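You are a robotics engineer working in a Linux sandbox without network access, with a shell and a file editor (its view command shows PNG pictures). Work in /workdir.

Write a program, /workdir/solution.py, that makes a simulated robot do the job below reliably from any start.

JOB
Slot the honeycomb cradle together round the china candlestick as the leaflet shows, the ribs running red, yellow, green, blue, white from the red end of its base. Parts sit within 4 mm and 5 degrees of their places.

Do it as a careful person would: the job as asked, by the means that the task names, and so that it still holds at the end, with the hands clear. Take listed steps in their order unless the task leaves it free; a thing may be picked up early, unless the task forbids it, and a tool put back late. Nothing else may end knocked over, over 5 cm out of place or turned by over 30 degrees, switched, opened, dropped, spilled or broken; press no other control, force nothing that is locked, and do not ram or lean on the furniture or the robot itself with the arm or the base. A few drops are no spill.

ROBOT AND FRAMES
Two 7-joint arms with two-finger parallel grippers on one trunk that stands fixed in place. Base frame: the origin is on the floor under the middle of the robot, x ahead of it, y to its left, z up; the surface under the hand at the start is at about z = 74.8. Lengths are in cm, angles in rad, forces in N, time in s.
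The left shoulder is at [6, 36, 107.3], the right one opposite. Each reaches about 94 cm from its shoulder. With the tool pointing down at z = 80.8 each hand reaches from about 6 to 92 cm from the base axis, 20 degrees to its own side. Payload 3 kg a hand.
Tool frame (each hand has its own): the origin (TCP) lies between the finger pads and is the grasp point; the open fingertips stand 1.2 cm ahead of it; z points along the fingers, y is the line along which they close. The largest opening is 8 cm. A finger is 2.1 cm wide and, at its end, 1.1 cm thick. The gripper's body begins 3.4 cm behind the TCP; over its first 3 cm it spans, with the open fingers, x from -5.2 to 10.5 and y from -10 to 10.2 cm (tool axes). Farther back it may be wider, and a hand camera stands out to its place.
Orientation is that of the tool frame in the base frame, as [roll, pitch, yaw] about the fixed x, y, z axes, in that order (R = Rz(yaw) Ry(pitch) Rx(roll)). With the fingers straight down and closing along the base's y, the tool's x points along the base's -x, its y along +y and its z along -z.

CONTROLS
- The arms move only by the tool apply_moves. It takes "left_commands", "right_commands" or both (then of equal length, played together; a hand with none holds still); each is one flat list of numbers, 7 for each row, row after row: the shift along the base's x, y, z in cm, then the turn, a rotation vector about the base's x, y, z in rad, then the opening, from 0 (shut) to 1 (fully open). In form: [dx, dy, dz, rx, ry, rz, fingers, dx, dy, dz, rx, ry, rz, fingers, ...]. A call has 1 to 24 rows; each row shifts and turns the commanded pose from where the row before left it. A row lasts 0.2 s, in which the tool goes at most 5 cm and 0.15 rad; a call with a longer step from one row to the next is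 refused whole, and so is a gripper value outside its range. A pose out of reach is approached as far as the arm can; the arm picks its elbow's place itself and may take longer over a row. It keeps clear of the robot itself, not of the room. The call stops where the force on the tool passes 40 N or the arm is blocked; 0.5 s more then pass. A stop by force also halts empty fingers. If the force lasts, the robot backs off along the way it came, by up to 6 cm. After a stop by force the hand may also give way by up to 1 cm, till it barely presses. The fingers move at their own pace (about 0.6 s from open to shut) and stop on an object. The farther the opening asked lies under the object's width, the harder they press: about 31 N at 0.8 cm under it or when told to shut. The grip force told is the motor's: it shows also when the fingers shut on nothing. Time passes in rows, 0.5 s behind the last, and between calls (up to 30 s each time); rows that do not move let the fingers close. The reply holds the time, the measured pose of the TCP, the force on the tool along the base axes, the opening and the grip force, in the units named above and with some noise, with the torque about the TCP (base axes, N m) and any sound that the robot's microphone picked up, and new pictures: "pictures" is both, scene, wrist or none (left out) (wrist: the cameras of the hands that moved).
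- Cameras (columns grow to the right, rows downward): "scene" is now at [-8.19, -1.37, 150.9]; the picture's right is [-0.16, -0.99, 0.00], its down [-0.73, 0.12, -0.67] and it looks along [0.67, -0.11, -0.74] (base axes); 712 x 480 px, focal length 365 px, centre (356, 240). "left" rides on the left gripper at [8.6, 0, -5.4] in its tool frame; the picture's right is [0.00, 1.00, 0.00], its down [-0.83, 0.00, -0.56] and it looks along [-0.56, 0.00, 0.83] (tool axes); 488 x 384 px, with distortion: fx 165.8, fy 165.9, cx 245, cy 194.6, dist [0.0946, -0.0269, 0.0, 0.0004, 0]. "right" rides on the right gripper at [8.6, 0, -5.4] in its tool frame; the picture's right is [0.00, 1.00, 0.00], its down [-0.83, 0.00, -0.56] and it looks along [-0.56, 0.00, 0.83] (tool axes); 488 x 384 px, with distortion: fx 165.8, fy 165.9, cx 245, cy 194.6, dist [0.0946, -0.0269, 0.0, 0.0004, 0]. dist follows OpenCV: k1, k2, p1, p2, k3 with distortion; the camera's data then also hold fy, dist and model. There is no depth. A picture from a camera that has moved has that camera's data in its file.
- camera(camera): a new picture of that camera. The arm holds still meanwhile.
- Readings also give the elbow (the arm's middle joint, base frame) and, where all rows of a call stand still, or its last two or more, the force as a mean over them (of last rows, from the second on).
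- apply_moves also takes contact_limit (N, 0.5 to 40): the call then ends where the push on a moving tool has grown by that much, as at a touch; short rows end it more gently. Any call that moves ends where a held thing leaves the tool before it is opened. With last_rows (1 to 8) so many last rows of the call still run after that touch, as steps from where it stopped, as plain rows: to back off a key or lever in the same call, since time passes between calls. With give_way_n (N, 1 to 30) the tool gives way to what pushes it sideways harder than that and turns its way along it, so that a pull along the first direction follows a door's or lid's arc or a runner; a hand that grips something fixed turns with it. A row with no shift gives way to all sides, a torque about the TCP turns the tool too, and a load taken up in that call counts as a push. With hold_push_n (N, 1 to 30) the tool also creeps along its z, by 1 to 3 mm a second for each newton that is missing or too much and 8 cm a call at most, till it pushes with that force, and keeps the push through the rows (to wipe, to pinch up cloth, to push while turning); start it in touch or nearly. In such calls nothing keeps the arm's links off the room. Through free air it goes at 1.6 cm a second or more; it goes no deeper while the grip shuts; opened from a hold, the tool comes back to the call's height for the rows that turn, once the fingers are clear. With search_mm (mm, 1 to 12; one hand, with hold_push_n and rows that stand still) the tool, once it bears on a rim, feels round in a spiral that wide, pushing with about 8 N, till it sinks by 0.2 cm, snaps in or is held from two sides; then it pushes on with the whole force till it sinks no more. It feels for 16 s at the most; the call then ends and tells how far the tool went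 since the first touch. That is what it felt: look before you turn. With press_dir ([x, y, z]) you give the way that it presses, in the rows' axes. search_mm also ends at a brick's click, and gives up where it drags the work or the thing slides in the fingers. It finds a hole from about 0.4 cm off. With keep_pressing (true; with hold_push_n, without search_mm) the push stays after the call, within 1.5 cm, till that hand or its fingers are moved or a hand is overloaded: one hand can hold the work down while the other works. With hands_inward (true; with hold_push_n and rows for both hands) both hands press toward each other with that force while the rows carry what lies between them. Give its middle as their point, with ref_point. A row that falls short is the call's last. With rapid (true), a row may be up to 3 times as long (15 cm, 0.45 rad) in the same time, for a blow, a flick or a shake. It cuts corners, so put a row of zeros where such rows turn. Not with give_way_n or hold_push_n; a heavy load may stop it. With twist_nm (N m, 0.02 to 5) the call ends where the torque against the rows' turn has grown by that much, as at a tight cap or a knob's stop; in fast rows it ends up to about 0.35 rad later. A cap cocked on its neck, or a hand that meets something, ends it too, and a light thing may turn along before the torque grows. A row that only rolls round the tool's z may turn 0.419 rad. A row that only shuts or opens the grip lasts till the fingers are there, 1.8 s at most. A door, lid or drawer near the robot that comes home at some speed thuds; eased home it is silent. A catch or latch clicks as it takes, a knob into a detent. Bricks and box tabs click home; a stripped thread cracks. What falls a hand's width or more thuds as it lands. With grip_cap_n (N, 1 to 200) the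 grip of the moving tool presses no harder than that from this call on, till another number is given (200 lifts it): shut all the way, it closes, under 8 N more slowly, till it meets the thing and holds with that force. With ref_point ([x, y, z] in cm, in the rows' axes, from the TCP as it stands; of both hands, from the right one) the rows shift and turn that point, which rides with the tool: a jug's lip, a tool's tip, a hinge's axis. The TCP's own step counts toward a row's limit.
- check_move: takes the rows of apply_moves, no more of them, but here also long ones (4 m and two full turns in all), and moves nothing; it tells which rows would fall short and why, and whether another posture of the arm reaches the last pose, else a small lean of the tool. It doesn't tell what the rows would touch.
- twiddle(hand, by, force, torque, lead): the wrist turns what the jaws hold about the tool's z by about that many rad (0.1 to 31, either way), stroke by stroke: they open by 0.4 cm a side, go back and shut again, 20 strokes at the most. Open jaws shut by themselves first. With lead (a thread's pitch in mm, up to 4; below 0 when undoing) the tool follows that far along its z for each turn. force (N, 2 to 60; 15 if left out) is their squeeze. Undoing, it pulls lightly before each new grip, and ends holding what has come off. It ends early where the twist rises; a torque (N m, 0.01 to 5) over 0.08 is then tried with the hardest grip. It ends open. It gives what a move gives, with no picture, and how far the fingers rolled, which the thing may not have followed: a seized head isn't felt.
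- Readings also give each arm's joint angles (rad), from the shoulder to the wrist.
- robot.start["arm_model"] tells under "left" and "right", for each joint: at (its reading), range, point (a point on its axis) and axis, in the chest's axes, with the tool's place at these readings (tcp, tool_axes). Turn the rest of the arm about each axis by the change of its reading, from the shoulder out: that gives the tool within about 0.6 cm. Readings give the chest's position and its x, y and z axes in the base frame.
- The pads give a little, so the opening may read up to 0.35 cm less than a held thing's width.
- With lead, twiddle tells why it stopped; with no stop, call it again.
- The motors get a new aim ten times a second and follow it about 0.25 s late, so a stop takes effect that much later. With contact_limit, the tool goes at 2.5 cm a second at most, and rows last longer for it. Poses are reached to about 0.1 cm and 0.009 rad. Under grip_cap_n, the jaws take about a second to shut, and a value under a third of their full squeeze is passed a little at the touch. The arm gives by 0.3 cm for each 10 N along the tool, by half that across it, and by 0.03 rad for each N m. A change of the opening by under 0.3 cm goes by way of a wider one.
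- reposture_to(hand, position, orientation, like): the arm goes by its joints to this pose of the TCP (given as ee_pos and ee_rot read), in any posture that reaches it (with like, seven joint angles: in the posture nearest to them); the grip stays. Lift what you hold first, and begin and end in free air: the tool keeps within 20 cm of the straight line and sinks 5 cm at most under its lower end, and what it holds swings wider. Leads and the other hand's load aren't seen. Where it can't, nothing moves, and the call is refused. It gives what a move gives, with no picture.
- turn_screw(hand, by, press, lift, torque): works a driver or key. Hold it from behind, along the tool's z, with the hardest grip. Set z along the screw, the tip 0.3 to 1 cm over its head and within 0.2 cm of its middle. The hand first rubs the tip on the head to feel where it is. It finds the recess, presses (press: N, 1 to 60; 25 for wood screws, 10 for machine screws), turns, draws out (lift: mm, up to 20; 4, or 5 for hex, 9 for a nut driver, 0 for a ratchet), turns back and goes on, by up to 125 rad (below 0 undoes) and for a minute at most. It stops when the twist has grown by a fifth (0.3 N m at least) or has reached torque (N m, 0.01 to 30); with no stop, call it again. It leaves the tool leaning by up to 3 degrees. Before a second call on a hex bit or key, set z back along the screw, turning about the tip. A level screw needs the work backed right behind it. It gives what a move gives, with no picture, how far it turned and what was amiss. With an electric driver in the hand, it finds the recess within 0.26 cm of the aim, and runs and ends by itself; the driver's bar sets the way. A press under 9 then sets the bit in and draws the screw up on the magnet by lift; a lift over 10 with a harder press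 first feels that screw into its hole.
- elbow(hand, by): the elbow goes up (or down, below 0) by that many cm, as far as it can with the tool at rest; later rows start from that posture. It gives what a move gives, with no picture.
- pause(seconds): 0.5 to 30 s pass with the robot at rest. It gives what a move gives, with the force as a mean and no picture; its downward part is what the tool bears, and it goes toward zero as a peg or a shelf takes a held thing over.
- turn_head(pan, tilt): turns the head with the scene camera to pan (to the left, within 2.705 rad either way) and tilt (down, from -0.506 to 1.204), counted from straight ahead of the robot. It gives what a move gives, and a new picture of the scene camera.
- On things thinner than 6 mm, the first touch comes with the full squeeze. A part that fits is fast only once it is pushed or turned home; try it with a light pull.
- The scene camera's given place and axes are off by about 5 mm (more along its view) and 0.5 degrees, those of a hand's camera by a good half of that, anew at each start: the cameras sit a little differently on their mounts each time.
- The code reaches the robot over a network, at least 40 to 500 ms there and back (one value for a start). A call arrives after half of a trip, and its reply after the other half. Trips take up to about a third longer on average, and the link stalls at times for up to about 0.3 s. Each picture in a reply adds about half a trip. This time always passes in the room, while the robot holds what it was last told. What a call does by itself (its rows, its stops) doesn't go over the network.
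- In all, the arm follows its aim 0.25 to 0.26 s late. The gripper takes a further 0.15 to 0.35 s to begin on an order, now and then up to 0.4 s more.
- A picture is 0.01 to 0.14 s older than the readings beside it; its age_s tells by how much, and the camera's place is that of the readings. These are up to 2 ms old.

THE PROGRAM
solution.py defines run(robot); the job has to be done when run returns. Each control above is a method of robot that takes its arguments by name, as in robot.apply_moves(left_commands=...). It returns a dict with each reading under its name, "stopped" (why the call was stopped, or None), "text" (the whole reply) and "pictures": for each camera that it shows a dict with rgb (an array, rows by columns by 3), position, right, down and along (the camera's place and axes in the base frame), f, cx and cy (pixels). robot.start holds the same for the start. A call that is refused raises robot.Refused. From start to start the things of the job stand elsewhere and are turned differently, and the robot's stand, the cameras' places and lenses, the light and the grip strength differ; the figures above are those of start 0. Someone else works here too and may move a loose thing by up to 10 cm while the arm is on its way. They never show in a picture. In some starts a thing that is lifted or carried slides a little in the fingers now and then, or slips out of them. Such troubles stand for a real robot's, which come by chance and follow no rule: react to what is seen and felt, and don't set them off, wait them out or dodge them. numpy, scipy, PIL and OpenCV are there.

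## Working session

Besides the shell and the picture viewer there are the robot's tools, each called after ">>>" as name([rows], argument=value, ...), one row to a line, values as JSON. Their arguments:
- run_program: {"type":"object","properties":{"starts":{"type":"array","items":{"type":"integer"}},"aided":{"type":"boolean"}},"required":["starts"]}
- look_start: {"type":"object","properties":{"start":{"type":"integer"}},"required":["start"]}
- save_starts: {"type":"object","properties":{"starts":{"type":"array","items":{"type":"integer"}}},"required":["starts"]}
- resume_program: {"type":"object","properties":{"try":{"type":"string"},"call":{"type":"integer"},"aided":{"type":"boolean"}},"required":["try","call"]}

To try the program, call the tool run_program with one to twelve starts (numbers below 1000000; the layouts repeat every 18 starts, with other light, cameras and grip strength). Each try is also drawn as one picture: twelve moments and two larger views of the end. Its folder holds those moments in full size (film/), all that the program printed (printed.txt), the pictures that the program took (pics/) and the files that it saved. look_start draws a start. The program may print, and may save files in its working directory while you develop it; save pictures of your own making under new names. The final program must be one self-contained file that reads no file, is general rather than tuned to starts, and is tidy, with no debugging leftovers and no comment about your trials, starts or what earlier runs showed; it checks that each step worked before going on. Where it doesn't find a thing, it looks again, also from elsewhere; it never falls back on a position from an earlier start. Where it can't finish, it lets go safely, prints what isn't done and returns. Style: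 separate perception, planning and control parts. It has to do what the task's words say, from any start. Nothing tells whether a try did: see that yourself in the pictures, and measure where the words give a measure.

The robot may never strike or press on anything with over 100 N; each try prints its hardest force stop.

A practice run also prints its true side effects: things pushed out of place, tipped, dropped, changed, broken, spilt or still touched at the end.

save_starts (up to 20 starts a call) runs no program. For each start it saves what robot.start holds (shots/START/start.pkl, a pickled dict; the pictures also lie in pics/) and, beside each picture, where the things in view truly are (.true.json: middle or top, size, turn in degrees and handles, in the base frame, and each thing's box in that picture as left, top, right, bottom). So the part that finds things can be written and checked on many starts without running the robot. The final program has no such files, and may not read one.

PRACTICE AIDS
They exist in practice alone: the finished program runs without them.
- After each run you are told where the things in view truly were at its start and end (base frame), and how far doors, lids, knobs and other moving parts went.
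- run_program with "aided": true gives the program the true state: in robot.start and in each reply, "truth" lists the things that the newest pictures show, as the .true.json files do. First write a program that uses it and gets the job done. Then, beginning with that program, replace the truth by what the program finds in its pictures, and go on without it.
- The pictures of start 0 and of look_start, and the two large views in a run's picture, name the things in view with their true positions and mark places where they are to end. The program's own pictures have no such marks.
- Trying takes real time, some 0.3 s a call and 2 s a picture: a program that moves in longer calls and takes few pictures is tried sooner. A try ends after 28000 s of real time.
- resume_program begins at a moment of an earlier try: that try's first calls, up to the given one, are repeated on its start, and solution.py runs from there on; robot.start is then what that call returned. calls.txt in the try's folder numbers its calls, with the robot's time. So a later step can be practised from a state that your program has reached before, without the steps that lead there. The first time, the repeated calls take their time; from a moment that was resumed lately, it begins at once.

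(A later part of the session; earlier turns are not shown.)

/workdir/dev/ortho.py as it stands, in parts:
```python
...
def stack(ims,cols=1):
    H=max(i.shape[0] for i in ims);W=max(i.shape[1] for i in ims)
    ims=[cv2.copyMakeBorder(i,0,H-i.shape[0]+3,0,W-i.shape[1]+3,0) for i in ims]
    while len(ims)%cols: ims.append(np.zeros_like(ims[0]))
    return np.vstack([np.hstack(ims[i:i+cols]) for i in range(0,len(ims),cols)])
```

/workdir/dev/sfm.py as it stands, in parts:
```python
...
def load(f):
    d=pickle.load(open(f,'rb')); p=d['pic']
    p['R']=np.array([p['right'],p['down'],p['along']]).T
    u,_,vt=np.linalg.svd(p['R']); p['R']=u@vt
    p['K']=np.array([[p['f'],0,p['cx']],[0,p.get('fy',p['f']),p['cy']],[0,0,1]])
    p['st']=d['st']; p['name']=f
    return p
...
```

>>> run_program(starts=[119,120,121,122,123,124,125,126,127,128,129,130])

```text
start 119: the program ran to its end; ended at 1075 s after 614 calls; force stops 0; side effects: none; picture: runs/030_start119/film.png
truly, at the start (base frame, cm): slotted side wall middle [60.5, 26.5, 79.4], turned -90.0 degrees; slotted top rail middle [54.3, 26.5, 76.6], turned -90.0 degrees; slotted side wall middle [63.6, 26.5, 79.4], turned -90.0 degrees; slotted top rail middle [77.9, 22.5, 75.8], turned 91.0 degrees; red-taped lower rib middle [41.5, 25.7, 77.3], turned 0.0 degrees; yellow-taped lower rib middle [41.5, 35.6, 77.3], turned 0.0 degrees; green-taped lower rib middle [41.5, 22.4, 77.3], turned 0.0 degrees; blue-taped lower rib middle [41.5, 32.3, 77.3], turned 0.0 degrees; white-taped lower rib middle [41.5, 29.0, 77.3], turned 0.0 degrees; red-taped upper rib middle [41.5, -24.7, 77.4], turned 0.0 degrees; yellow-taped upper rib middle [41.5, -34.6, 77.4], turned 0.0 degrees;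 green-taped upper rib middle [41.5, -28.0, 77.4], turned 0.0 degrees; blue-taped upper rib middle [41.5, -21.4, 77.4], turned 0.0 degrees; white-taped upper rib middle [41.5, -31.3, 77.4], turned 0.0 degrees; china candlestick middle [56.5, -26.7, 78.3], turned -9.0 degrees; leaflet middle [75.4, -16.7, 87.3], turned -84.0 degrees
truly, at the end (base frame, cm): slotted side wall middle [38.4, 0.6, 80.9], turned -90.0 degrees; slotted top rail middle [40.6, 0.6, 86.1], turned -90.0 degrees; slotted side wall middle [48.4, 0.6, 80.9], turned -90.0 degrees; slotted top rail middle [46.2, 0.6, 86.1], turned 90.0 degrees; red-taped lower rib middle [43.4, 9.6, 78.8], turned 0.0 degrees; yellow-taped lower rib middle [43.4, 5.1, 78.8], turned 0.0 degrees; green-taped lower rib middle [43.4, 0.6, 78.8], turned 0.0 degrees; blue-taped lower rib middle [43.4, -3.9, 78.8], turned 0.0 degrees; white-taped lower rib middle [43.4, -8.4, 78.8], turned 0.0 degrees; red-taped upper rib middle [43.4, 9.6, 83.9], turned 0.0 degrees; yellow-taped upper rib middle [43.4, 5.1, 83.9], turned 0.0 degrees; green-taped upper rib middle [43.4, 0.6, 83.9], turned 0.0 degrees; blue-taped upper rib middle [43.4, -3.9, 83.9], turned 0.0 degrees; white-taped upper rib middle [43.4, -8.4, 83.9], turned 0.0 degrees; china candlestick middle [43.4, 0.4, 81.2], turned -2.0 degrees
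The cradle stands round the candlestick.

start 120: the program ran to its end; ended at 952 s after 553 calls; force stops 0; side effects: none; picture: runs/030_start120/film.png
truly, at the start (base frame, cm): slotted side wall middle [85.5, 16.5, 79.4], turned -90.0 degrees; slotted top rail middle [79.3, 16.5, 76.6], turned -90.0 degrees; slotted side wall middle [88.6, 16.5, 79.4], turned -90.0 degrees; slotted top rail middle [82.4, 16.5, 76.6], turned -90.0 degrees; red-taped lower rib middle [66.5, 15.7, 77.3], turned 0.0 degrees; yellow-taped lower rib middle [66.5, 25.6, 77.3], turned 0.0 degrees; green-taped lower rib middle [66.5, 12.4, 77.3], turned 0.0 degrees; blue-taped lower rib middle [66.5, 22.3, 77.3], turned 0.0 degrees; white-taped lower rib middle [66.5, 19.0, 77.3], turned 0.0 degrees; red-taped upper rib middle [66.5, -34.7, 77.4], turned 0.0 degrees; yellow-taped upper rib middle [66.5, -44.6, 77.4], turned 0.0 degrees; green-taped upper rib middle [66.5, -38.0, 77.4], turned 0.0 degrees; blue-taped upper rib middle [66.5, -31.4, 77.4], turned 0.0 degrees; white-taped upper rib middle [66.5, -41.3, 77.4], turned 0.0 degrees; china candlestick middle [81.5, -36.7, 78.3], turned -9.0 degrees; cradle base middle [68.3, -9.5, 76.3], turned -90.0 degrees
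truly, at the end (base frame, cm): slotted side wall middle [63.4, -9.4, 80.9], turned -90.0 degrees; slotted top rail middle [65.6, -9.4, 86.1], turned -90.0 degrees; slotted side wall middle [73.4, -9.5, 80.9], turned -90.0 degrees; slotted top rail middle [71.2, -9.4, 86.1], turned -90.0 degrees; red-taped lower rib middle [68.4, -0.5, 78.8], turned 0.0 degrees; yellow-taped lower rib middle [68.4, -5.0, 78.8], turned 0.0 degrees; green-taped lower rib middle [68.4, -9.5, 78.8], turned 0.0 degrees; blue-taped lower rib middle [68.4, -14.0, 78.8], turned 0.0 degrees; white-taped lower rib middle [68.4, -18.5, 78.8], turned 0.0 degrees; red-taped upper rib middle [68.4, -0.4, 83.9], turned 0.0 degrees; yellow-taped upper rib middle [68.4, -4.9, 83.9], turned 0.0 degrees; green-taped upper rib middle [68.4, -9.5, 83.9], turned 0.0 degrees; blue-taped upper rib middle [68.4, -13.9, 83.9], turned 0.0 degrees; white-taped upper rib middle [68.4, -18.5, 83.9], turned 0.0 degrees; china candlestick middle [68.4, -9.6, 81.2], turned -3.0 degrees
The cradle stands round the candlestick.

start 121: the program ran to its end; ended at 1099 s after 556 calls; force stops 0; side effects: none; picture: runs/030_start121/film.png
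truly, at the start (base frame, cm): slotted side wall middle [75.5, 16.5, 79.4], turned -90.0 degrees; slotted top rail middle [69.3, 16.5, 76.6], turned -90.0 degrees; slotted side wall middle [78.6, 16.5, 79.4], turned -90.0 degrees; slotted top rail middle [72.4, 16.5, 76.6], turned -90.0 degrees; red-taped lower rib middle [56.5, 15.7, 77.3], turned 0.0 degrees; yellow-taped lower rib middle [56.5, 25.6, 77.3], turned 0.0 degrees; green-taped lower rib middle [56.5, 12.4, 77.3], turned 0.0 degrees; blue-taped lower rib middle [56.5, 22.3, 77.3], turned 0.0 degrees; white-taped lower rib middle [56.5, 19.0, 77.3], turned 0.0 degrees; red-taped upper rib middle [56.5, -34.7, 77.4], turned 0.0 degrees; yellow-taped upper rib middle [56.5, -44.6, 77.4], turned 0.0 degrees; green-taped upper rib middle [56.5, -38.0, 77.4], turned 0.0 degrees; blue-taped upper rib middle [56.5, -31.4, 77.4], turned 0.0 degrees; white-taped upper rib middle [56.5, -41.3, 77.4], turned 0.0 degrees; china candlestick middle [71.5, -36.7, 78.3], turned -9.0 degrees; cradle base middle [58.3, -9.5, 76.3], turned -90.0 degrees
truly, at the end (base frame, cm): slotted side wall middle [53.4, -9.4, 80.9], turned -90.0 degrees; slotted top rail middle [55.7, -9.4, 86.1], turned -90.0 degrees; slotted side wall middle [63.4, -9.4, 80.9], turned -90.0 degrees; slotted top rail middle [61.3, -9.3, 86.1], turned -90.0 degrees; red-taped lower rib middle [58.3, -0.4, 78.8], turned 0.0 degrees; yellow-taped lower rib middle [58.3, -4.9, 78.8], turned 0.0 degrees; green-taped lower rib middle [58.3, -9.4, 78.8], turned -180.0 degrees; blue-taped lower rib middle [58.4, -13.9, 78.8], turned -180.0 degrees; white-taped lower rib middle [58.4, -18.4, 78.8], turned -180.0 degrees; red-taped upper rib middle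 [58.4, -0.3, 83.9], turned 0.0 degrees; yellow-taped upper rib middle [58.4, -4.9, 83.9], turned 0.0 degrees; green-taped upper rib middle [58.4, -9.4, 83.9], turned 0.0 degrees; blue-taped upper rib middle [58.4, -13.8, 83.9], turned 0.0 degrees; white-taped upper rib middle [58.4, -18.4, 83.9], turned 0.0 degrees; china candlestick middle [58.4, -9.6, 81.2], turned -33.0 degrees
The cradle stands round the candlestick.

start 122: the program ran to its end; ended at 1039 s after 556 calls; force stops 0; side effects: none; picture: runs/030_start122/film.png
truly, at the start (base frame, cm): slotted side wall middle [80.5, 11.5, 79.4], turned -90.0 degrees; slotted top rail middle [74.3, 11.5, 76.6], turned -90.0 degrees; slotted side wall middle [83.6, 11.5, 79.4], turned -90.0 degrees; slotted top rail middle [77.4, 11.5, 76.6], turned -90.0 degrees; red-taped lower rib middle [61.5, 10.7, 77.3], turned 0.0 degrees; yellow-taped lower rib middle [61.5, 20.6, 77.3], turned 0.0 degrees; green-taped lower rib middle [61.5, 7.4, 77.3], turned 0.0 degrees; blue-taped lower rib middle [61.5, 17.3, 77.3], turned 0.0 degrees; white-taped lower rib middle [61.5, 14.0, 77.3], turned 0.0 degrees; red-taped upper rib middle [61.5, -39.7, 77.4], turned 0.0 degrees; yellow-taped upper rib middle [61.5, -49.6, 77.4], turned 0.0 degrees; green-taped upper rib middle [61.5, -43.0, 77.4], turned 0.0 degrees; blue-taped upper rib middle [61.5, -36.4, 77.4], turned 0.0 degrees; white-taped upper rib middle [61.5, -46.3, 77.4], turned 0.0 degrees; china candlestick middle [76.5, -41.7, 78.3], turned -9.0 degrees; cradle base middle [63.3, -14.5, 76.3], turned -90.0 degrees
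truly, at the end (base frame, cm): slotted side wall middle [58.3, -14.5, 80.9], turned -90.0 degrees; slotted top rail middle [60.6, -14.4, 86.1], turned -90.0 degrees; slotted side wall middle [68.3, -14.4, 80.9], turned -90.0 degrees; slotted top rail middle [66.2, -14.5, 86.1], turned -90.0 degrees; red-taped lower rib middle [63.4, -5.4, 78.8], turned 0.0 degrees; yellow-taped lower rib middle [63.4, -9.9, 78.8], turned 0.0 degrees; green-taped lower rib middle [63.3, -14.4, 78.8], turned 0.0 degrees; blue-taped lower rib middle [63.3, -18.9, 78.8], turned -180.0 degrees; white-taped lower rib middle [63.3, -23.4, 78.8], turned -180.0 degrees; red-taped upper rib middle [63.4, -5.4, 83.9], turned 0.0 degrees; yellow-taped upper rib middle [63.4, -9.9, 83.9], turned 0.0 degrees; green-taped upper rib middle [63.4, -14.4, 83.9], turned 0.0 degrees; blue-taped upper rib middle [63.4, -18.9, 83.9], turned 0.0 degrees; white-taped upper rib middle [63.4, -23.4, 83.9], turned 0.0 degrees; china candlestick middle [63.4, -14.6, 81.2], turned -3.0 degrees
The cradle stands round the candlestick.

start 123: the program ran to its end; ended at 1063 s after 548 calls; force stops 0; side effects: none; picture: runs/030_start123/film.png
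truly, at the start (base frame, cm): slotted side wall middle [80.6, 21.5, 79.4], turned -90.0 degrees; slotted top rail middle [74.4, 21.5, 76.6], turned -90.0 degrees; slotted side wall middle [83.7, 21.5, 79.4], turned -90.0 degrees; slotted top rail middle [77.5, 21.5, 76.6], turned -90.0 degrees; red-taped lower rib middle [61.5, 20.7, 77.3], turned 0.0 degrees; yellow-taped lower rib middle [61.5, 30.6, 77.3], turned 0.0 degrees; green-taped lower rib middle [61.5, 17.4, 77.3], turned 0.0 degrees; blue-taped lower rib middle [61.5, 27.3, 77.3], turned 0.0 degrees; white-taped lower rib middle [61.5, 24.0, 77.3], turned 0.0 degrees; red-taped upper rib middle [61.5, -29.7, 77.4], turned 0.0 degrees; yellow-taped upper rib middle [61.5, -39.6, 77.4], turned 0.0 degrees; green-taped upper rib middle [61.5, -33.0, 77.4], turned 0.0 degrees; blue-taped upper rib middle [61.5, -26.4, 77.4], turned 0.0 degrees; white-taped upper rib middle [61.5, -36.3, 77.4], turned 0.0 degrees; china candlestick middle [76.5, -31.7, 78.3], turned -9.0 degrees; cradle base middle [63.3, -4.5, 76.3], turned -90.0 degrees
truly, at the end (base frame, cm): slotted side wall middle [58.4, -4.5, 80.9], turned -90.0 degrees; slotted top rail middle [60.6, -4.5, 86.1], turned -90.0 degrees; slotted side wall middle [68.4, -4.5, 80.9], turned -90.0 degrees; slotted top rail middle [66.2, -4.4, 86.1], turned -90.0 degrees; red-taped lower rib middle [63.4, 4.6, 78.8], turned 0.0 degrees; yellow-taped lower rib middle [63.4, 0.1, 78.8], turned 0.0 degrees; green-taped lower rib middle [63.4, -4.4, 78.8], turned 0.0 degrees; blue-taped lower rib middle [63.4, -9.0, 78.8], turned -180.0 degrees; white-taped lower rib middle [63.4, -13.4, 78.8], turned -180.0 degrees; red-taped upper rib middle [63.4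, 4.6, 83.9], turned 0.0 degrees; yellow-taped upper rib middle [63.4, 0.1, 83.9], turned 0.0 degrees; green-taped upper rib middle [63.4, -4.4, 83.9], turned 0.0 degrees; blue-taped upper rib middle [63.4, -8.9, 83.9], turned 0.0 degrees; white-taped upper rib middle [63.4, -13.4, 83.9], turned 0.0 degrees; china candlestick middle [63.4, -4.7, 81.2], turned -120.0 degrees
The cradle stands round the candlestick.

start 124: the program ran to its end; ended at 1289 s after 615 calls; force stops 0; side effects: none; picture: runs/030_start124/film.png
truly, at the start (base frame, cm): slotted side wall middle [85.6, 26.5, 79.4], turned -90.0 degrees; slotted top rail middle [79.4, 26.5, 76.6], turned -90.0 degrees; slotted side wall middle [88.7, 26.5, 79.4], turned -90.0 degrees; slotted top rail middle [82.5, 26.5, 76.6], turned -90.0 degrees; red-taped lower rib middle [66.5, 25.7, 77.3], turned 0.0 degrees; yellow-taped lower rib middle [66.5, 35.6, 77.3], turned 0.0 degrees; green-taped lower rib middle [66.5, 22.4, 77.3], turned 0.0 degrees; blue-taped lower rib middle [66.5, 32.3, 77.3], turned 0.0 degrees; white-taped lower rib middle [66.5, 29.0, 77.3], turned 0.0 degrees; red-taped upper rib middle [66.5, -24.7, 77.4], turned 0.0 degrees; yellow-taped upper rib middle [66.5, -34.6, 77.4], turned 0.0 degrees; green-taped upper rib middle [66.5, -28.0, 77.4], turned 0.0 degrees; blue-taped upper rib middle [66.5, -21.4, 77.4], turned 0.0 degrees; white-taped upper rib middle [66.5, -31.3, 77.4], turned 0.0 degrees; china candlestick middle [81.5, -26.7, 78.3], turned -9.0 degrees; cradle base middle [68.3, 0.5, 76.3], turned -90.0 degrees
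truly, at the end (base frame, cm): slotted side wall middle [63.4, 0.5, 80.9], turned -90.0 degrees; slotted top rail middle [65.5, 0.5, 86.1], turned -90.0 degrees; slotted side wall middle [73.4, 0.5, 80.9], turned -90.0 degrees; slotted top rail middle [71.1, 0.4, 86.1], turned -90.0 degrees; red-taped lower rib middle [68.3, 9.5, 78.8], turned 0.0 degrees; yellow-taped lower rib middle [68.4, 5.0, 78.8], turned 0.0 degrees; green-taped lower rib middle [68.3, 0.5, 78.8], turned 0.0 degrees; blue-taped lower rib middle [68.4, -4.0, 78.8], turned 180.0 degrees; white-taped lower rib middle [68.4, -8.5, 78.8], turned 180.0 degrees; red-taped upper rib middle [68.3, 9.5, 83.9], turned 0.0 degrees; yellow-taped upper rib middle [68.3, 5.0, 83.9], turned 0.0 degrees; green-taped upper rib middle [68.3, 0.5, 83.9], turned 0.0 degrees; blue-taped upper rib middle [68.3, -4.0, 83.9], turned 0.0 degrees; white-taped upper rib middle [68.3, -8.5, 83.9], turned 0.0 degrees; china candlestick middle [68.3, 0.3, 81.2], turned -179.0 degrees
The cradle stands round the candlestick.

start 125: the program ran to its end; ended at 1179 s after 556 calls; force stops 0; side effects: none; picture: runs/030_start125/film.png
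truly, at the start (base frame, cm): slotted side wall middle [75.5, 26.5, 79.4], turned -90.0 degrees; slotted top rail middle [69.3, 26.5, 76.6], turned -90.0 degrees; slotted side wall middle [78.6, 26.5, 79.4], turned -90.0 degrees; slotted top rail middle [72.4, 26.5, 76.6], turned -90.0 degrees; red-taped lower rib middle [56.5, 25.7, 77.3], turned 0.0 degrees; yellow-taped lower rib middle [56.5, 35.6, 77.3], turned 0.0 degrees; green-taped lower rib middle [56.5, 22.4, 77.3], turned 0.0 degrees; blue-taped lower rib middle [56.5, 32.3, 77.3], turned 0.0 degrees; white-taped lower rib middle [56.5, 29.0, 77.3], turned 0.0 degrees; red-taped upper rib middle [56.5, -24.7, 77.4], turned 0.0 degrees; yellow-taped upper rib middle [56.5, -34.6, 77.4], turned 0.0 degrees; green-taped upper rib middle [56.5, -28.0, 77.4], turned 0.0 degrees; blue-taped upper rib middle [56.5, -21.4, 77.4], turned 0.0 degrees; white-taped upper rib middle [56.5, -31.3, 77.4], turned 0.0 degrees; china candlestick middle [71.5, -26.7, 78.3], turned -9.0 degrees; leaflet middle [88.5, -15.1, 87.3], turned -87.0 degrees
truly, at the end (base frame, cm): slotted side wall middle [53.4, 0.6, 80.9], turned -90.0 degrees; slotted top rail middle [55.7, 0.6, 86.1], turned -90.0 degrees; slotted side wall middle [63.4, 0.6, 80.9], turned -90.0 degrees; slotted top rail middle [61.2, 0.6, 86.1], turned -90.0 degrees; red-taped lower rib middle [58.4, 9.6, 78.8], turned 0.0 degrees; yellow-taped lower rib middle [58.4, 5.1, 78.8], turned 0.0 degrees; green-taped lower rib middle [58.4, 0.6, 78.8], turned 0.0 degrees; blue-taped lower rib middle [58.4, -3.9, 78.8], turned 180.0 degrees; white-taped lower rib middle [58.4, -8.4, 78.8], turned 180.0 degrees; red-taped upper rib middle [58.4, 9.6, 83.9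], turned 0.0 degrees; yellow-taped upper rib middle [58.4, 5.1, 83.9], turned 0.0 degrees; green-taped upper rib middle [58.5, 0.6, 83.9], turned 0.0 degrees; blue-taped upper rib middle [58.4, -3.9, 83.9], turned 0.0 degrees; white-taped upper rib middle [58.4, -8.4, 83.9], turned 0.0 degrees; china candlestick middle [58.4, 0.4, 81.2], turned -10.0 degrees
The cradle stands round the candlestick.

start 126: the program ran to its end; ended at 1167 s after 565 calls; force stops 0; side effects: none; picture: runs/030_start126/film.png
truly, at the start (base frame, cm): slotted side wall middle [75.6, 16.5, 79.4], turned -90.0 degrees; slotted top rail middle [89.9, 11.1, 75.8], turned 107.0 degrees; slotted side wall middle [78.7, 16.5, 79.4], turned -90.0 degrees; slotted top rail middle [72.5, 16.5, 76.6], turned -90.0 degrees; red-taped lower rib middle [56.5, 15.7, 77.3], turned 0.0 degrees; yellow-taped lower rib middle [56.5, 25.6, 77.3], turned 0.0 degrees; green-taped lower rib middle [56.5, 12.4, 77.3], turned 0.0 degrees; blue-taped lower rib middle [56.5, 22.3, 77.3], turned 0.0 degrees; white-taped lower rib middle [56.5, 19.0, 77.3], turned 0.0 degrees; red-taped upper rib middle [56.5, -34.7, 77.4], turned 0.0 degrees; yellow-taped upper rib middle [56.5, -44.6, 77.4], turned 0.0 degrees; green-taped upper rib middle [56.5, -38.0, 77.4], turned 0.0 degrees; blue-taped upper rib middle [56.5, -31.4, 77.4], turned 0.0 degrees; white-taped upper rib middle [56.5, -41.3, 77.4], turned 0.0 degrees; china candlestick middle [71.5, -36.7, 78.3], turned -9.0 degrees; cradle base middle [58.3, -9.5, 76.3], turned -90.0 degrees
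truly, at the end (base frame, cm): slotted side wall middle [53.3, -9.6, 80.9], turned -90.0 degrees; slotted top rail middle [61.0, -9.6, 86.1], turned 90.0 degrees; slotted side wall middle [63.3, -9.6, 80.9], turned -90.0 degrees; slotted top rail middle [55.5, -9.5, 86.1], turned -90.0 degrees; red-taped lower rib middle [58.4, -0.5, 78.8], turned 0.0 degrees; yellow-taped lower rib middle [58.4, -5.0, 78.8], turned 0.0 degrees; green-taped lower rib middle [58.4, -9.5, 78.8], turned 180.0 degrees; blue-taped lower rib middle [58.3, -14.0, 78.8], turned 180.0 degrees; white-taped lower rib middle [58.3, -18.5, 78.8], turned 180.0 degrees; red-taped upper rib middle [58.3, -0.6, 83.9], turned 0.0 degrees; yellow-taped upper rib middle [58.3, -5.1, 83.9], turned 0.0 degrees; green-taped upper rib middle [58.3, -9.6, 83.9], turned 0.0 degrees; blue-taped upper rib middle [58.3, -14.1, 83.9], turned 0.0 degrees; white-taped upper rib middle [58.3, -18.6, 83.9], turned 0.0 degrees; china candlestick middle [58.3, -9.7, 81.2], turned -177.0 degrees
The cradle stands round the candlestick.

start 127: the program ran to its end; ended at 1144 s after 552 calls; force stops 0; side effects: none; picture: runs/030_start127/film.png
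truly, at the start (base frame, cm): slotted side wall middle [85.5, 11.5, 79.4], turned -90.0 degrees; slotted top rail middle [79.3, 11.5, 76.6], turned -90.0 degrees; slotted side wall middle [88.6, 11.5, 79.4], turned -90.0 degrees; slotted top rail middle [82.4, 11.5, 76.6], turned -90.0 degrees; red-taped lower rib middle [66.5, 10.7, 77.3], turned 0.0 degrees; yellow-taped lower rib middle [66.5, 20.6, 77.3], turned 0.0 degrees; green-taped lower rib middle [66.5, 7.4, 77.3], turned 0.0 degrees; blue-taped lower rib middle [66.5, 17.3, 77.3], turned 0.0 degrees; white-taped lower rib middle [66.5, 14.0, 77.3], turned 0.0 degrees; red-taped upper rib middle [66.5, -39.7, 77.4], turned 0.0 degrees; yellow-taped upper rib middle [66.5, -49.6, 77.4], turned 0.0 degrees; green-taped upper rib middle [66.5, -43.0, 77.4], turned 0.0 degrees; blue-taped upper rib middle [66.5, -36.4, 77.4], turned 0.0 degrees; white-taped upper rib middle [66.5, -46.3, 77.4], turned 0.0 degrees; china candlestick middle [81.5, -41.7, 78.3], turned -9.0 degrees; cradle base middle [68.3, -14.5, 76.3], turned -90.0 degrees
truly, at the end (base frame, cm): slotted side wall middle [63.4, -14.6, 80.9], turned -90.0 degrees; slotted top rail middle [65.6, -14.5, 86.1], turned -90.0 degrees; slotted side wall middle [73.4, -14.6, 80.9], turned -90.0 degrees; slotted top rail middle [71.2, -14.6, 86.1], turned -90.0 degrees; red-taped lower rib middle [68.4, -5.5, 78.8], turned 0.0 degrees; yellow-taped lower rib middle [68.4, -10.0, 78.8], turned 0.0 degrees; green-taped lower rib middle [68.5, -14.5, 78.8], turned 0.0 degrees; blue-taped lower rib middle [68.4, -19.0, 78.8], turned 0.0 degrees; white-taped lower rib middle [68.4, -23.5, 78.8], turned 0.0 degrees; red-taped upper rib middle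 [68.4, -5.6, 83.9], turned 0.0 degrees; yellow-taped upper rib middle [68.4, -10.1, 83.9], turned 0.0 degrees; green-taped upper rib middle [68.4, -14.6, 83.9], turned 0.0 degrees; blue-taped upper rib middle [68.4, -19.1, 83.9], turned 0.0 degrees; white-taped upper rib middle [68.4, -23.6, 83.9], turned 0.0 degrees; china candlestick middle [68.4, -14.7, 81.2], turned -166.0 degrees
The cradle stands round the candlestick.

start 128: the program ran to its end; ended at 1024 s after 567 calls; force stops 0; side effects: none; picture: runs/030_start128/film.png
truly, at the start (base frame, cm): slotted side wall middle [80.5, 16.5, 79.4], turned -90.0 degrees; slotted top rail middle [74.3, 16.5, 76.6], turned -90.0 degrees; slotted side wall middle [83.6, 16.5, 79.4], turned -90.0 degrees; slotted top rail middle [77.4, 16.5, 76.6], turned -90.0 degrees; red-taped lower rib middle [61.5, 15.7, 77.3], turned 0.0 degrees; yellow-taped lower rib middle [61.5, 25.6, 77.3], turned 0.0 degrees; green-taped lower rib middle [61.5, 12.4, 77.3], turned 0.0 degrees; blue-taped lower rib middle [61.5, 22.3, 77.3], turned 0.0 degrees; white-taped lower rib middle [61.5, 19.0, 77.3], turned 0.0 degrees; red-taped upper rib middle [61.5, -34.7, 77.4], turned 0.0 degrees; yellow-taped upper rib middle [61.5, -44.6, 77.4], turned 0.0 degrees; green-taped upper rib middle [61.5, -38.0, 77.4], turned 0.0 degrees; blue-taped upper rib middle [61.5, -31.4, 77.4], turned 0.0 degrees; white-taped upper rib middle [61.5, -41.3, 77.4], turned 0.0 degrees; china candlestick middle [76.5, -36.7, 78.3], turned -9.0 degrees; cradle base middle [63.3, -9.5, 76.3], turned -90.0 degrees
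truly, at the end (base frame, cm): slotted side wall middle [58.4, -9.3, 80.9], turned -90.0 degrees; slotted top rail middle [60.6, -9.3, 86.1], turned -90.0 degrees; slotted side wall middle [68.3, -9.4, 80.9], turned -90.0 degrees; slotted top rail middle [66.2, -9.3, 86.1], turned -90.0 degrees; red-taped lower rib middle [63.3, -0.4, 78.8], turned 0.0 degrees; yellow-taped lower rib middle [63.4, -4.9, 78.8], turned 0.0 degrees; green-taped lower rib middle [63.4, -9.4, 78.8], turned 0.0 degrees; blue-taped lower rib middle [63.3, -13.9, 78.8], turned 180.0 degrees; white-taped lower rib middle [63.3, -18.4, 78.8], turned 180.0 degrees; red-taped upper rib middle [63.4, -0.4, 83.9], turned 0.0 degrees; yellow-taped upper rib middle [63.4, -4.9, 83.9], turned 0.0 degrees; green-taped upper rib middle [63.4, -9.4, 83.9], turned 0.0 degrees; blue-taped upper rib middle [63.4, -13.8, 83.9], turned 0.0 degrees; white-taped upper rib middle [63.4, -18.3, 83.9], turned 0.0 degrees; china candlestick middle [63.3, -9.6, 81.2], turned -3.0 degrees
The cradle stands round the candlestick.

start 129: the program ran to its end; ended at 1058 s after 537 calls; force stops 0; side effects: none; picture: runs/030_start129/film.png
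truly, at the start (base frame, cm): slotted side wall middle [75.5, 26.5, 79.4], turned -90.0 degrees; slotted top rail middle [74.5, 0.7, 75.8], turned 74.0 degrees; slotted side wall middle [78.6, 26.5, 79.4], turned -90.0 degrees; slotted top rail middle [60.9, 39.9, 75.8], turned -174.0 degrees; red-taped lower rib middle [56.5, 25.7, 77.3], turned 0.0 degrees; yellow-taped lower rib middle [56.5, 35.6, 77.3], turned 0.0 degrees; green-taped lower rib middle [56.5, 22.4, 77.3], turned 0.0 degrees; blue-taped lower rib middle [56.5, 32.3, 77.3], turned 0.0 degrees; white-taped lower rib middle [56.5, 29.0, 77.3], turned 0.0 degrees; red-taped upper rib middle [56.5, -24.7, 77.4], turned 0.0 degrees; yellow-taped upper rib middle [56.5, -34.6, 77.4], turned 0.0 degrees; green-taped upper rib middle [56.5, -28.0, 77.4], turned 0.0 degrees; blue-taped upper rib middle [56.5, -21.4, 77.4], turned 0.0 degrees; white-taped upper rib middle [56.5, -31.3, 77.4], turned 0.0 degrees; china candlestick middle [71.5, -26.7, 78.3], turned -9.0 degrees; leaflet middle [91.7, -16.5, 87.3], turned -85.0 degrees
truly, at the end (base frame, cm): slotted side wall middle [53.4, 0.5, 80.9], turned -90.0 degrees; slotted top rail middle [61.2, 0.5, 86.1], turned 90.0 degrees; slotted side wall middle [63.4, 0.5, 80.9], turned -90.0 degrees; slotted top rail middle [55.6, 0.5, 86.1], turned -90.0 degrees; red-taped lower rib middle [58.4, 9.6, 78.8], turned 0.0 degrees; yellow-taped lower rib middle [58.4, 5.1, 78.8], turned 0.0 degrees; green-taped lower rib middle [58.4, 0.6, 78.8], turned 0.0 degrees; blue-taped lower rib middle [58.4, -4.0, 78.8], turned -180.0 degrees; white-taped lower rib middle [58.5, -8.4, 78.8], turned -180.0 degrees; red-taped upper rib middle [58.4, 9.5, 83.9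], turned 0.0 degrees; yellow-taped upper rib middle [58.4, 5.0, 83.9], turned 0.0 degrees; green-taped upper rib middle [58.4, 0.5, 83.9], turned 0.0 degrees; blue-taped upper rib middle [58.4, -4.0, 83.9], turned 0.0 degrees; white-taped upper rib middle [58.4, -8.5, 83.9], turned 0.0 degrees; china candlestick middle [58.4, 0.3, 81.2], turned -12.0 degrees
The cradle stands round the candlestick.

start 130: the program ran to its end; ended at 1115 s after 612 calls; force stops 0; side effects: none; picture: runs/030_start130/film.png
truly, at the start (base frame, cm): slotted side wall middle [85.5, 21.5, 79.4], turned -90.0 degrees; slotted top rail middle [79.3, 21.5, 76.6], turned -90.0 degrees; slotted side wall middle [88.6, 21.5, 79.4], turned -90.0 degrees; slotted top rail middle [82.4, 21.5, 76.6], turned -90.0 degrees; red-taped lower rib middle [66.5, 20.7, 77.3], turned 0.0 degrees; yellow-taped lower rib middle [66.5, 30.6, 77.3], turned 0.0 degrees; green-taped lower rib middle [66.5, 17.4, 77.3], turned 0.0 degrees; blue-taped lower rib middle [66.5, 27.3, 77.3], turned 0.0 degrees; white-taped lower rib middle [66.5, 24.0, 77.3], turned 0.0 degrees; red-taped upper rib middle [66.5, -29.7, 77.4], turned 0.0 degrees; yellow-taped upper rib middle [66.5, -39.6, 77.4], turned 0.0 degrees; green-taped upper rib middle [66.5, -33.0, 77.4], turned 0.0 degrees; blue-taped upper rib middle [66.5, -26.4, 77.4], turned 0.0 degrees; white-taped upper rib middle [66.5, -36.3, 77.4], turned 0.0 degrees; china candlestick middle [81.5, -31.7, 78.3], turned -9.0 degrees; cradle base middle [68.3, -4.5, 76.3], turned -90.0 degrees
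truly, at the end (base frame, cm): slotted side wall middle [63.4, -4.5, 80.9], turned -90.0 degrees; slotted top rail middle [65.6, -4.5, 86.1], turned -90.0 degrees; slotted side wall middle [73.4, -4.5, 80.9], turned -90.0 degrees; slotted top rail middle [71.2, -4.4, 86.1], turned -90.0 degrees; red-taped lower rib middle [68.4, 4.6, 78.8], turned 0.0 degrees; yellow-taped lower rib middle [68.4, 0.1, 78.8], turned 0.0 degrees; green-taped lower rib middle [68.4, -4.5, 78.8], turned 0.0 degrees; blue-taped lower rib middle [68.4, -9.0, 78.8], turned 0.0 degrees; white-taped lower rib middle [68.3, -13.5, 78.8], turned 0.0 degrees; red-taped upper rib middle [68.4, 4.5, 83.9], turned 0.0 degrees; yellow-taped upper rib middle [68.4, 0.0, 83.9], turned 0.0 degrees; green-taped upper rib middle [68.4, -4.5, 83.9], turned 0.0 degrees; blue-taped upper rib middle [68.4, -9.0, 83.9], turned 0.0 degrees; white-taped upper rib middle [68.4, -13.5, 83.9], turned 0.0 degrees; china candlestick middle [68.4, -4.7, 81.2], turned -31.0 degrees
The cradle stands round the candlestick.
```

```bash
cd /workdir && for d in runs/030_start*; do echo "$d: $(cat $d/printed.txt | tr '\n' '|')"; done; ls runs/030_start124 runs/030_start124/film
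```

```text
runs/030_start119: The cradle stands round the candlestick.|
runs/030_start120: The cradle stands round the candlestick.|
runs/030_start121: The cradle stands round the candlestick.|
runs/030_start122: The cradle stands round the candlestick.|
runs/030_start123: The cradle stands round the candlestick.|
runs/030_start124: The cradle stands round the candlestick.|
runs/030_start125: The cradle stands round the candlestick.|
runs/030_start126: The cradle stands round the candlestick.|
runs/030_start127: The cradle stands round the candlestick.|
runs/030_start128: The cradle stands round the candlestick.|
runs/030_start129: The cradle stands round the candlestick.|
runs/030_start130: The cradle stands round the candlestick.|
runs/030_start124:
calls.txt
film
film.png
pics
printed.txt
solution.py

runs/030_start124/film:
00_0s.png
01_32s.png
02_70s.png
03_152s.png
04_217s.png
05_309s.png
06_439s.png
07_612s.png
08_800s.png
09_988s.png
10_1158s.png
11_1289s.png
```

View /workdir/runs/030_start124/film.png

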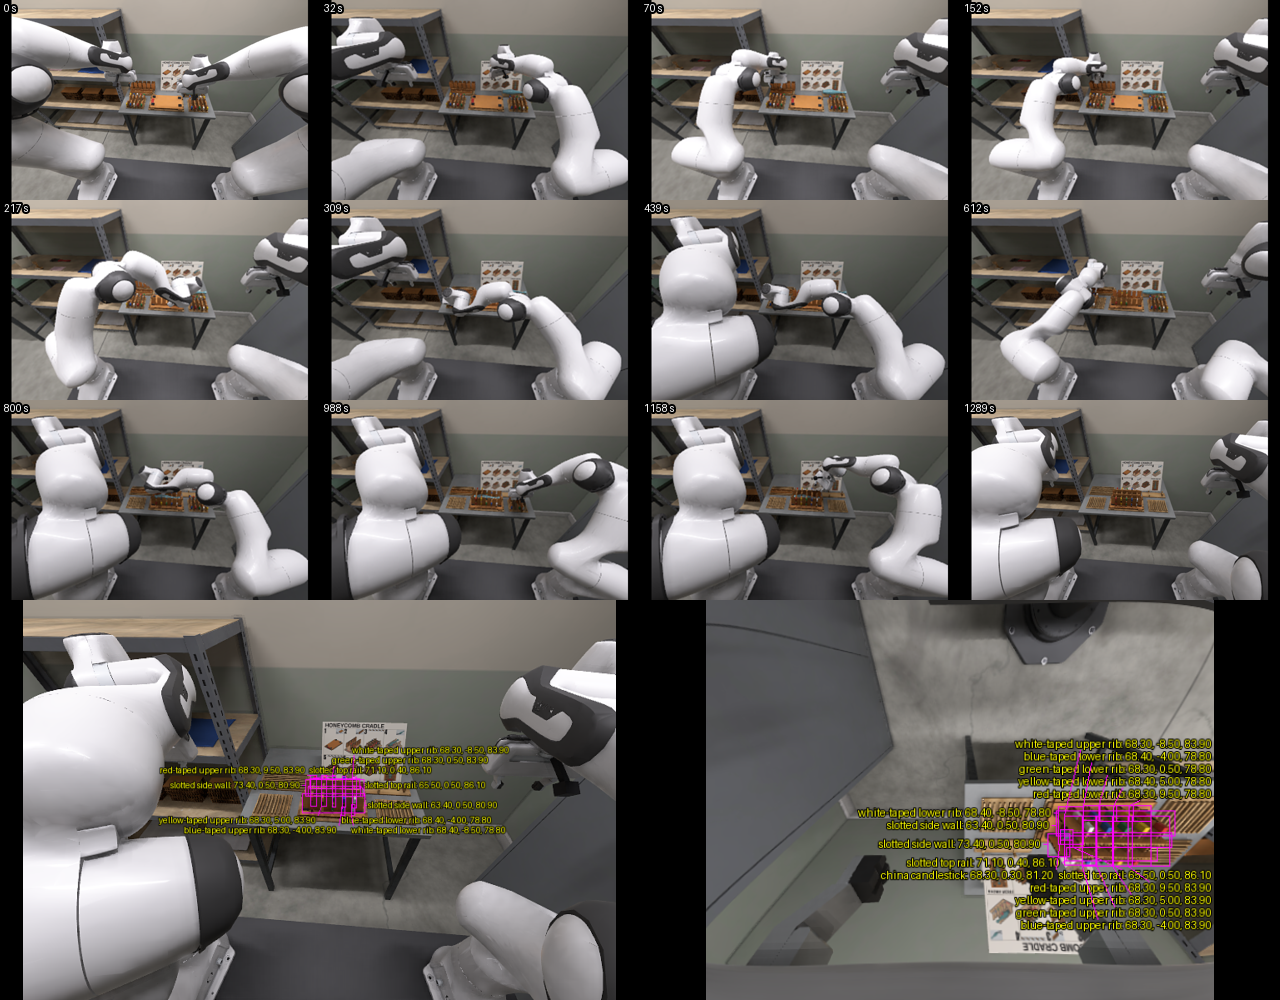

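View /workdir/runs/030_start120/film.png

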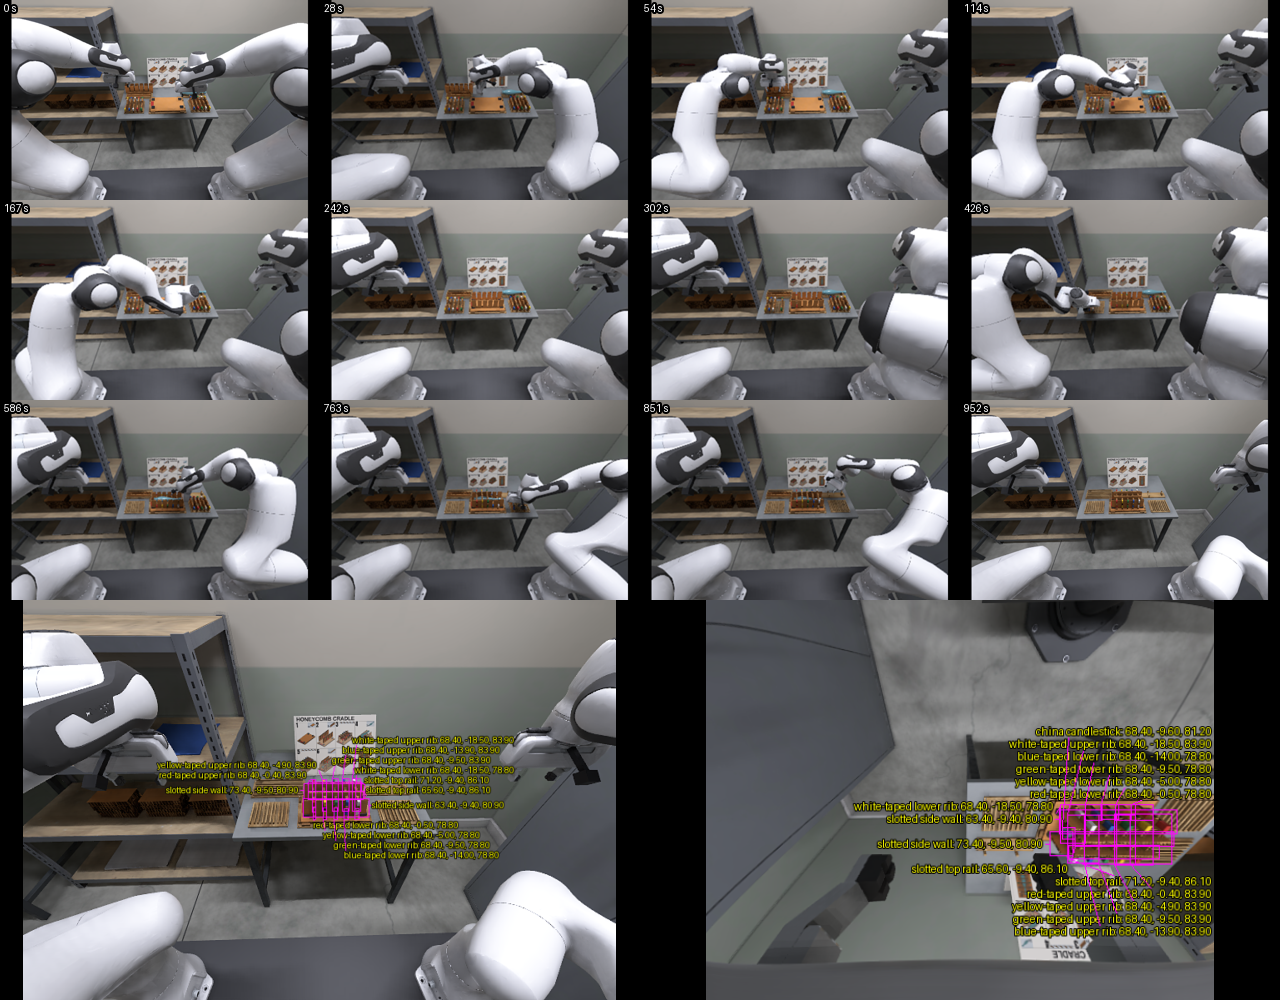

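```bash
cd /workdir && ls runs/030_start124/pics | grep png | wc -l; ls runs/030_start124/pics | grep png | tr '\n' ' '; echo; head -3 runs/030_start124/calls.txt; cat runs/030_start124/pics/$(ls runs/030_start124/pics | grep json | tail -1)
```

```text
110
000_left.png 000_right.png 000_scene.png 004_scene.png 010_right.png 014_right.png 018_right.png 021_right.png 025_right.png 029_right.png 032_right.png 036_right.png 040_right.png 043_right.png 047_right.png 053_left.png 057_left.png 061_left.png 064_left.png 068_left.png 072_left.png 075_left.png 079_left.png 082_left.png 086_left.png 091_left.png 095_left.png 102_left.png 133_left.png 136_left.png 141_left.png 144_left.png 151_left.png 167_left.png 171_left.png 179_right.png 182_right.png 187_right.png 204_right.png 207_right.png 215_left.png 218_left.png 225_left.png 242_left.png 245_left.png 254_right.png 257_right.png 263_right.png 277_left.png 280_left.png 284_left.png 287_left.png 290_left.png 298_right.png 301_right.png 306_right.png 322_right.png 325_right.png 332_left.png 335_left.png 342_left.png 359_left.png 362_left.png 367_left.png 370_left.png 376_left.png 392_left.png 395_left.png 402_right.png 405_right.png 412_right.png 426_right.png 430_right.png 442_right.png 445_right.png 450_right.png 453_right.png 459_right.png 474_right.png 477_right.png 481_right.png 484_right.png 490_right.png 505_right.png 508_right.png 512_right.png 515_right.png 522_right.png 536_right.png 539_right.png 545_right.png 548_right.png 554_right.png 568_right.png 571_right.png 577_right.png 580_right.png 586_right.png 604_right.png 607_right.png 613_left.png 616_left.png 622_left.png 638_left.png 641_left.png 645_left.png 648_left.png 652_left.png 666_left.png 669_left.png 
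1 2.2 s apply_moves
2 5.3 s apply_moves
3 5.7 s camera
{"position": [64.97, 0.16, 101.98], "right": [0.4955, -0.8686, -0.0017], "down": [-0.8686, -0.4955, 0.0049], "along": [-0.0052, -0.0009, -1.0], "f": 165.8, "cx": 245.0, "cy": 194.6, "fy": 165.9, "dist": [0.0946, -0.0269, 0.0, 0.0004, 0], "model": "radial", "age_s": 0.045}
```

```bash
cd /workdir && cat > dev/stick_view.py <<'E'
import json, glob, sys, cv2, numpy as np
base={120:(68.3,-9.5),123:(63.3,-4.5),124:(68.3,.5),126:(58.3,-9.5),127:(68.3,-14.5),130:(68.3,-4.5)}
tiles=[]
for s,(bx,by) in base.items():
    best=None
    for p in sorted(glob.glob(f'runs/030_start{s}/pics/*_right.png')+glob.glob(f'runs/030_start{s}/pics/*_left.png')):
        j=json.load(open(p[:-4]+'.json'))
        pos=np.array(j['position'])
        if np.hypot(pos[0]-bx,pos[1]-by)>14 or j['along'][2]>-0.8: continue
        R=np.array([j['right'],j['down'],j['along']])
        u,v=np.meshgrid(np.linspace(14,-14,420),np.linspace(8,-8,240))
        P=np.stack([bx+v,by+u,np.full_like(u,81.2)],-1).reshape(-1,3)
        q=(P-pos)@R.T
        K=np.array([[j['f'],0,j['cx']],[0,j['fy'],j['cy']],[0,0,1]])
        uv,_=cv2.projectPoints(q,np.zeros(3),np.zeros(3),K,np.array(j['dist'],float))
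        uv=uv.reshape(240,420,2).astype(np.float32)
        im=cv2.remap(cv2.imread(p),uv[...,0],uv[...,1],cv2.INTER_CUBIC)
        b,g,r=[im[80:160,:,k].astype(int) for k in range(3)]
        score=((b>r+5)&(g>r+5)&(b>80)).sum()
        if best is None or score>best[0]: best=(score,im,p)
    im=best[1].copy(); cv2.putText(im,f'{s} {best[2][-13:]}',(4,16),0,.5,(255,255,255),1); tiles.append(im)
cv2.imwrite('v/stick_030.png',np.vstack([np.hstack(tiles[:3]),np.hstack(tiles[3:])]))
E
python3 dev/stick_view.py
```

```text
(no output)
```

View /workdir/v/stick_030.png

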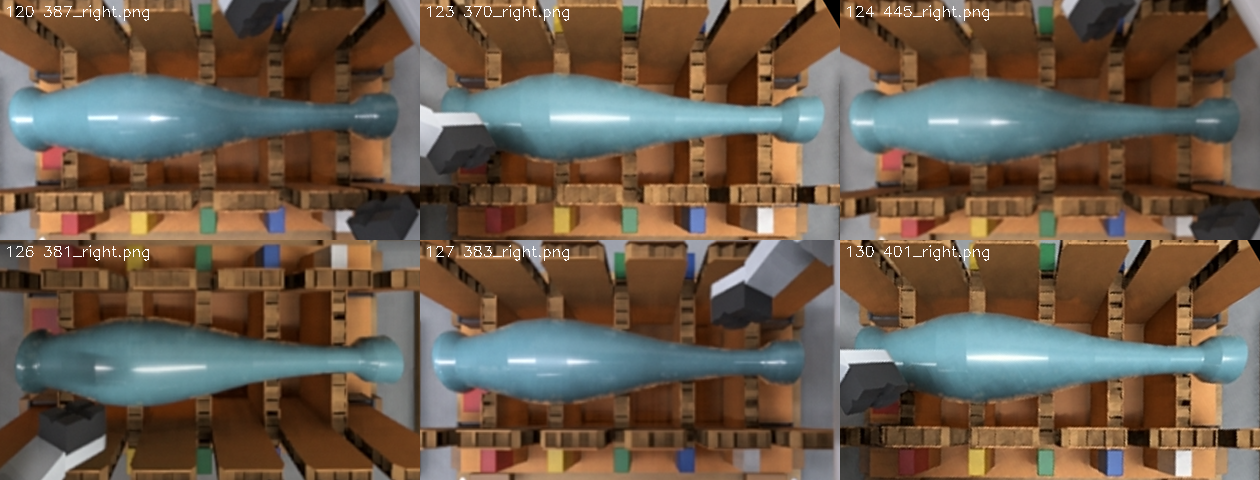

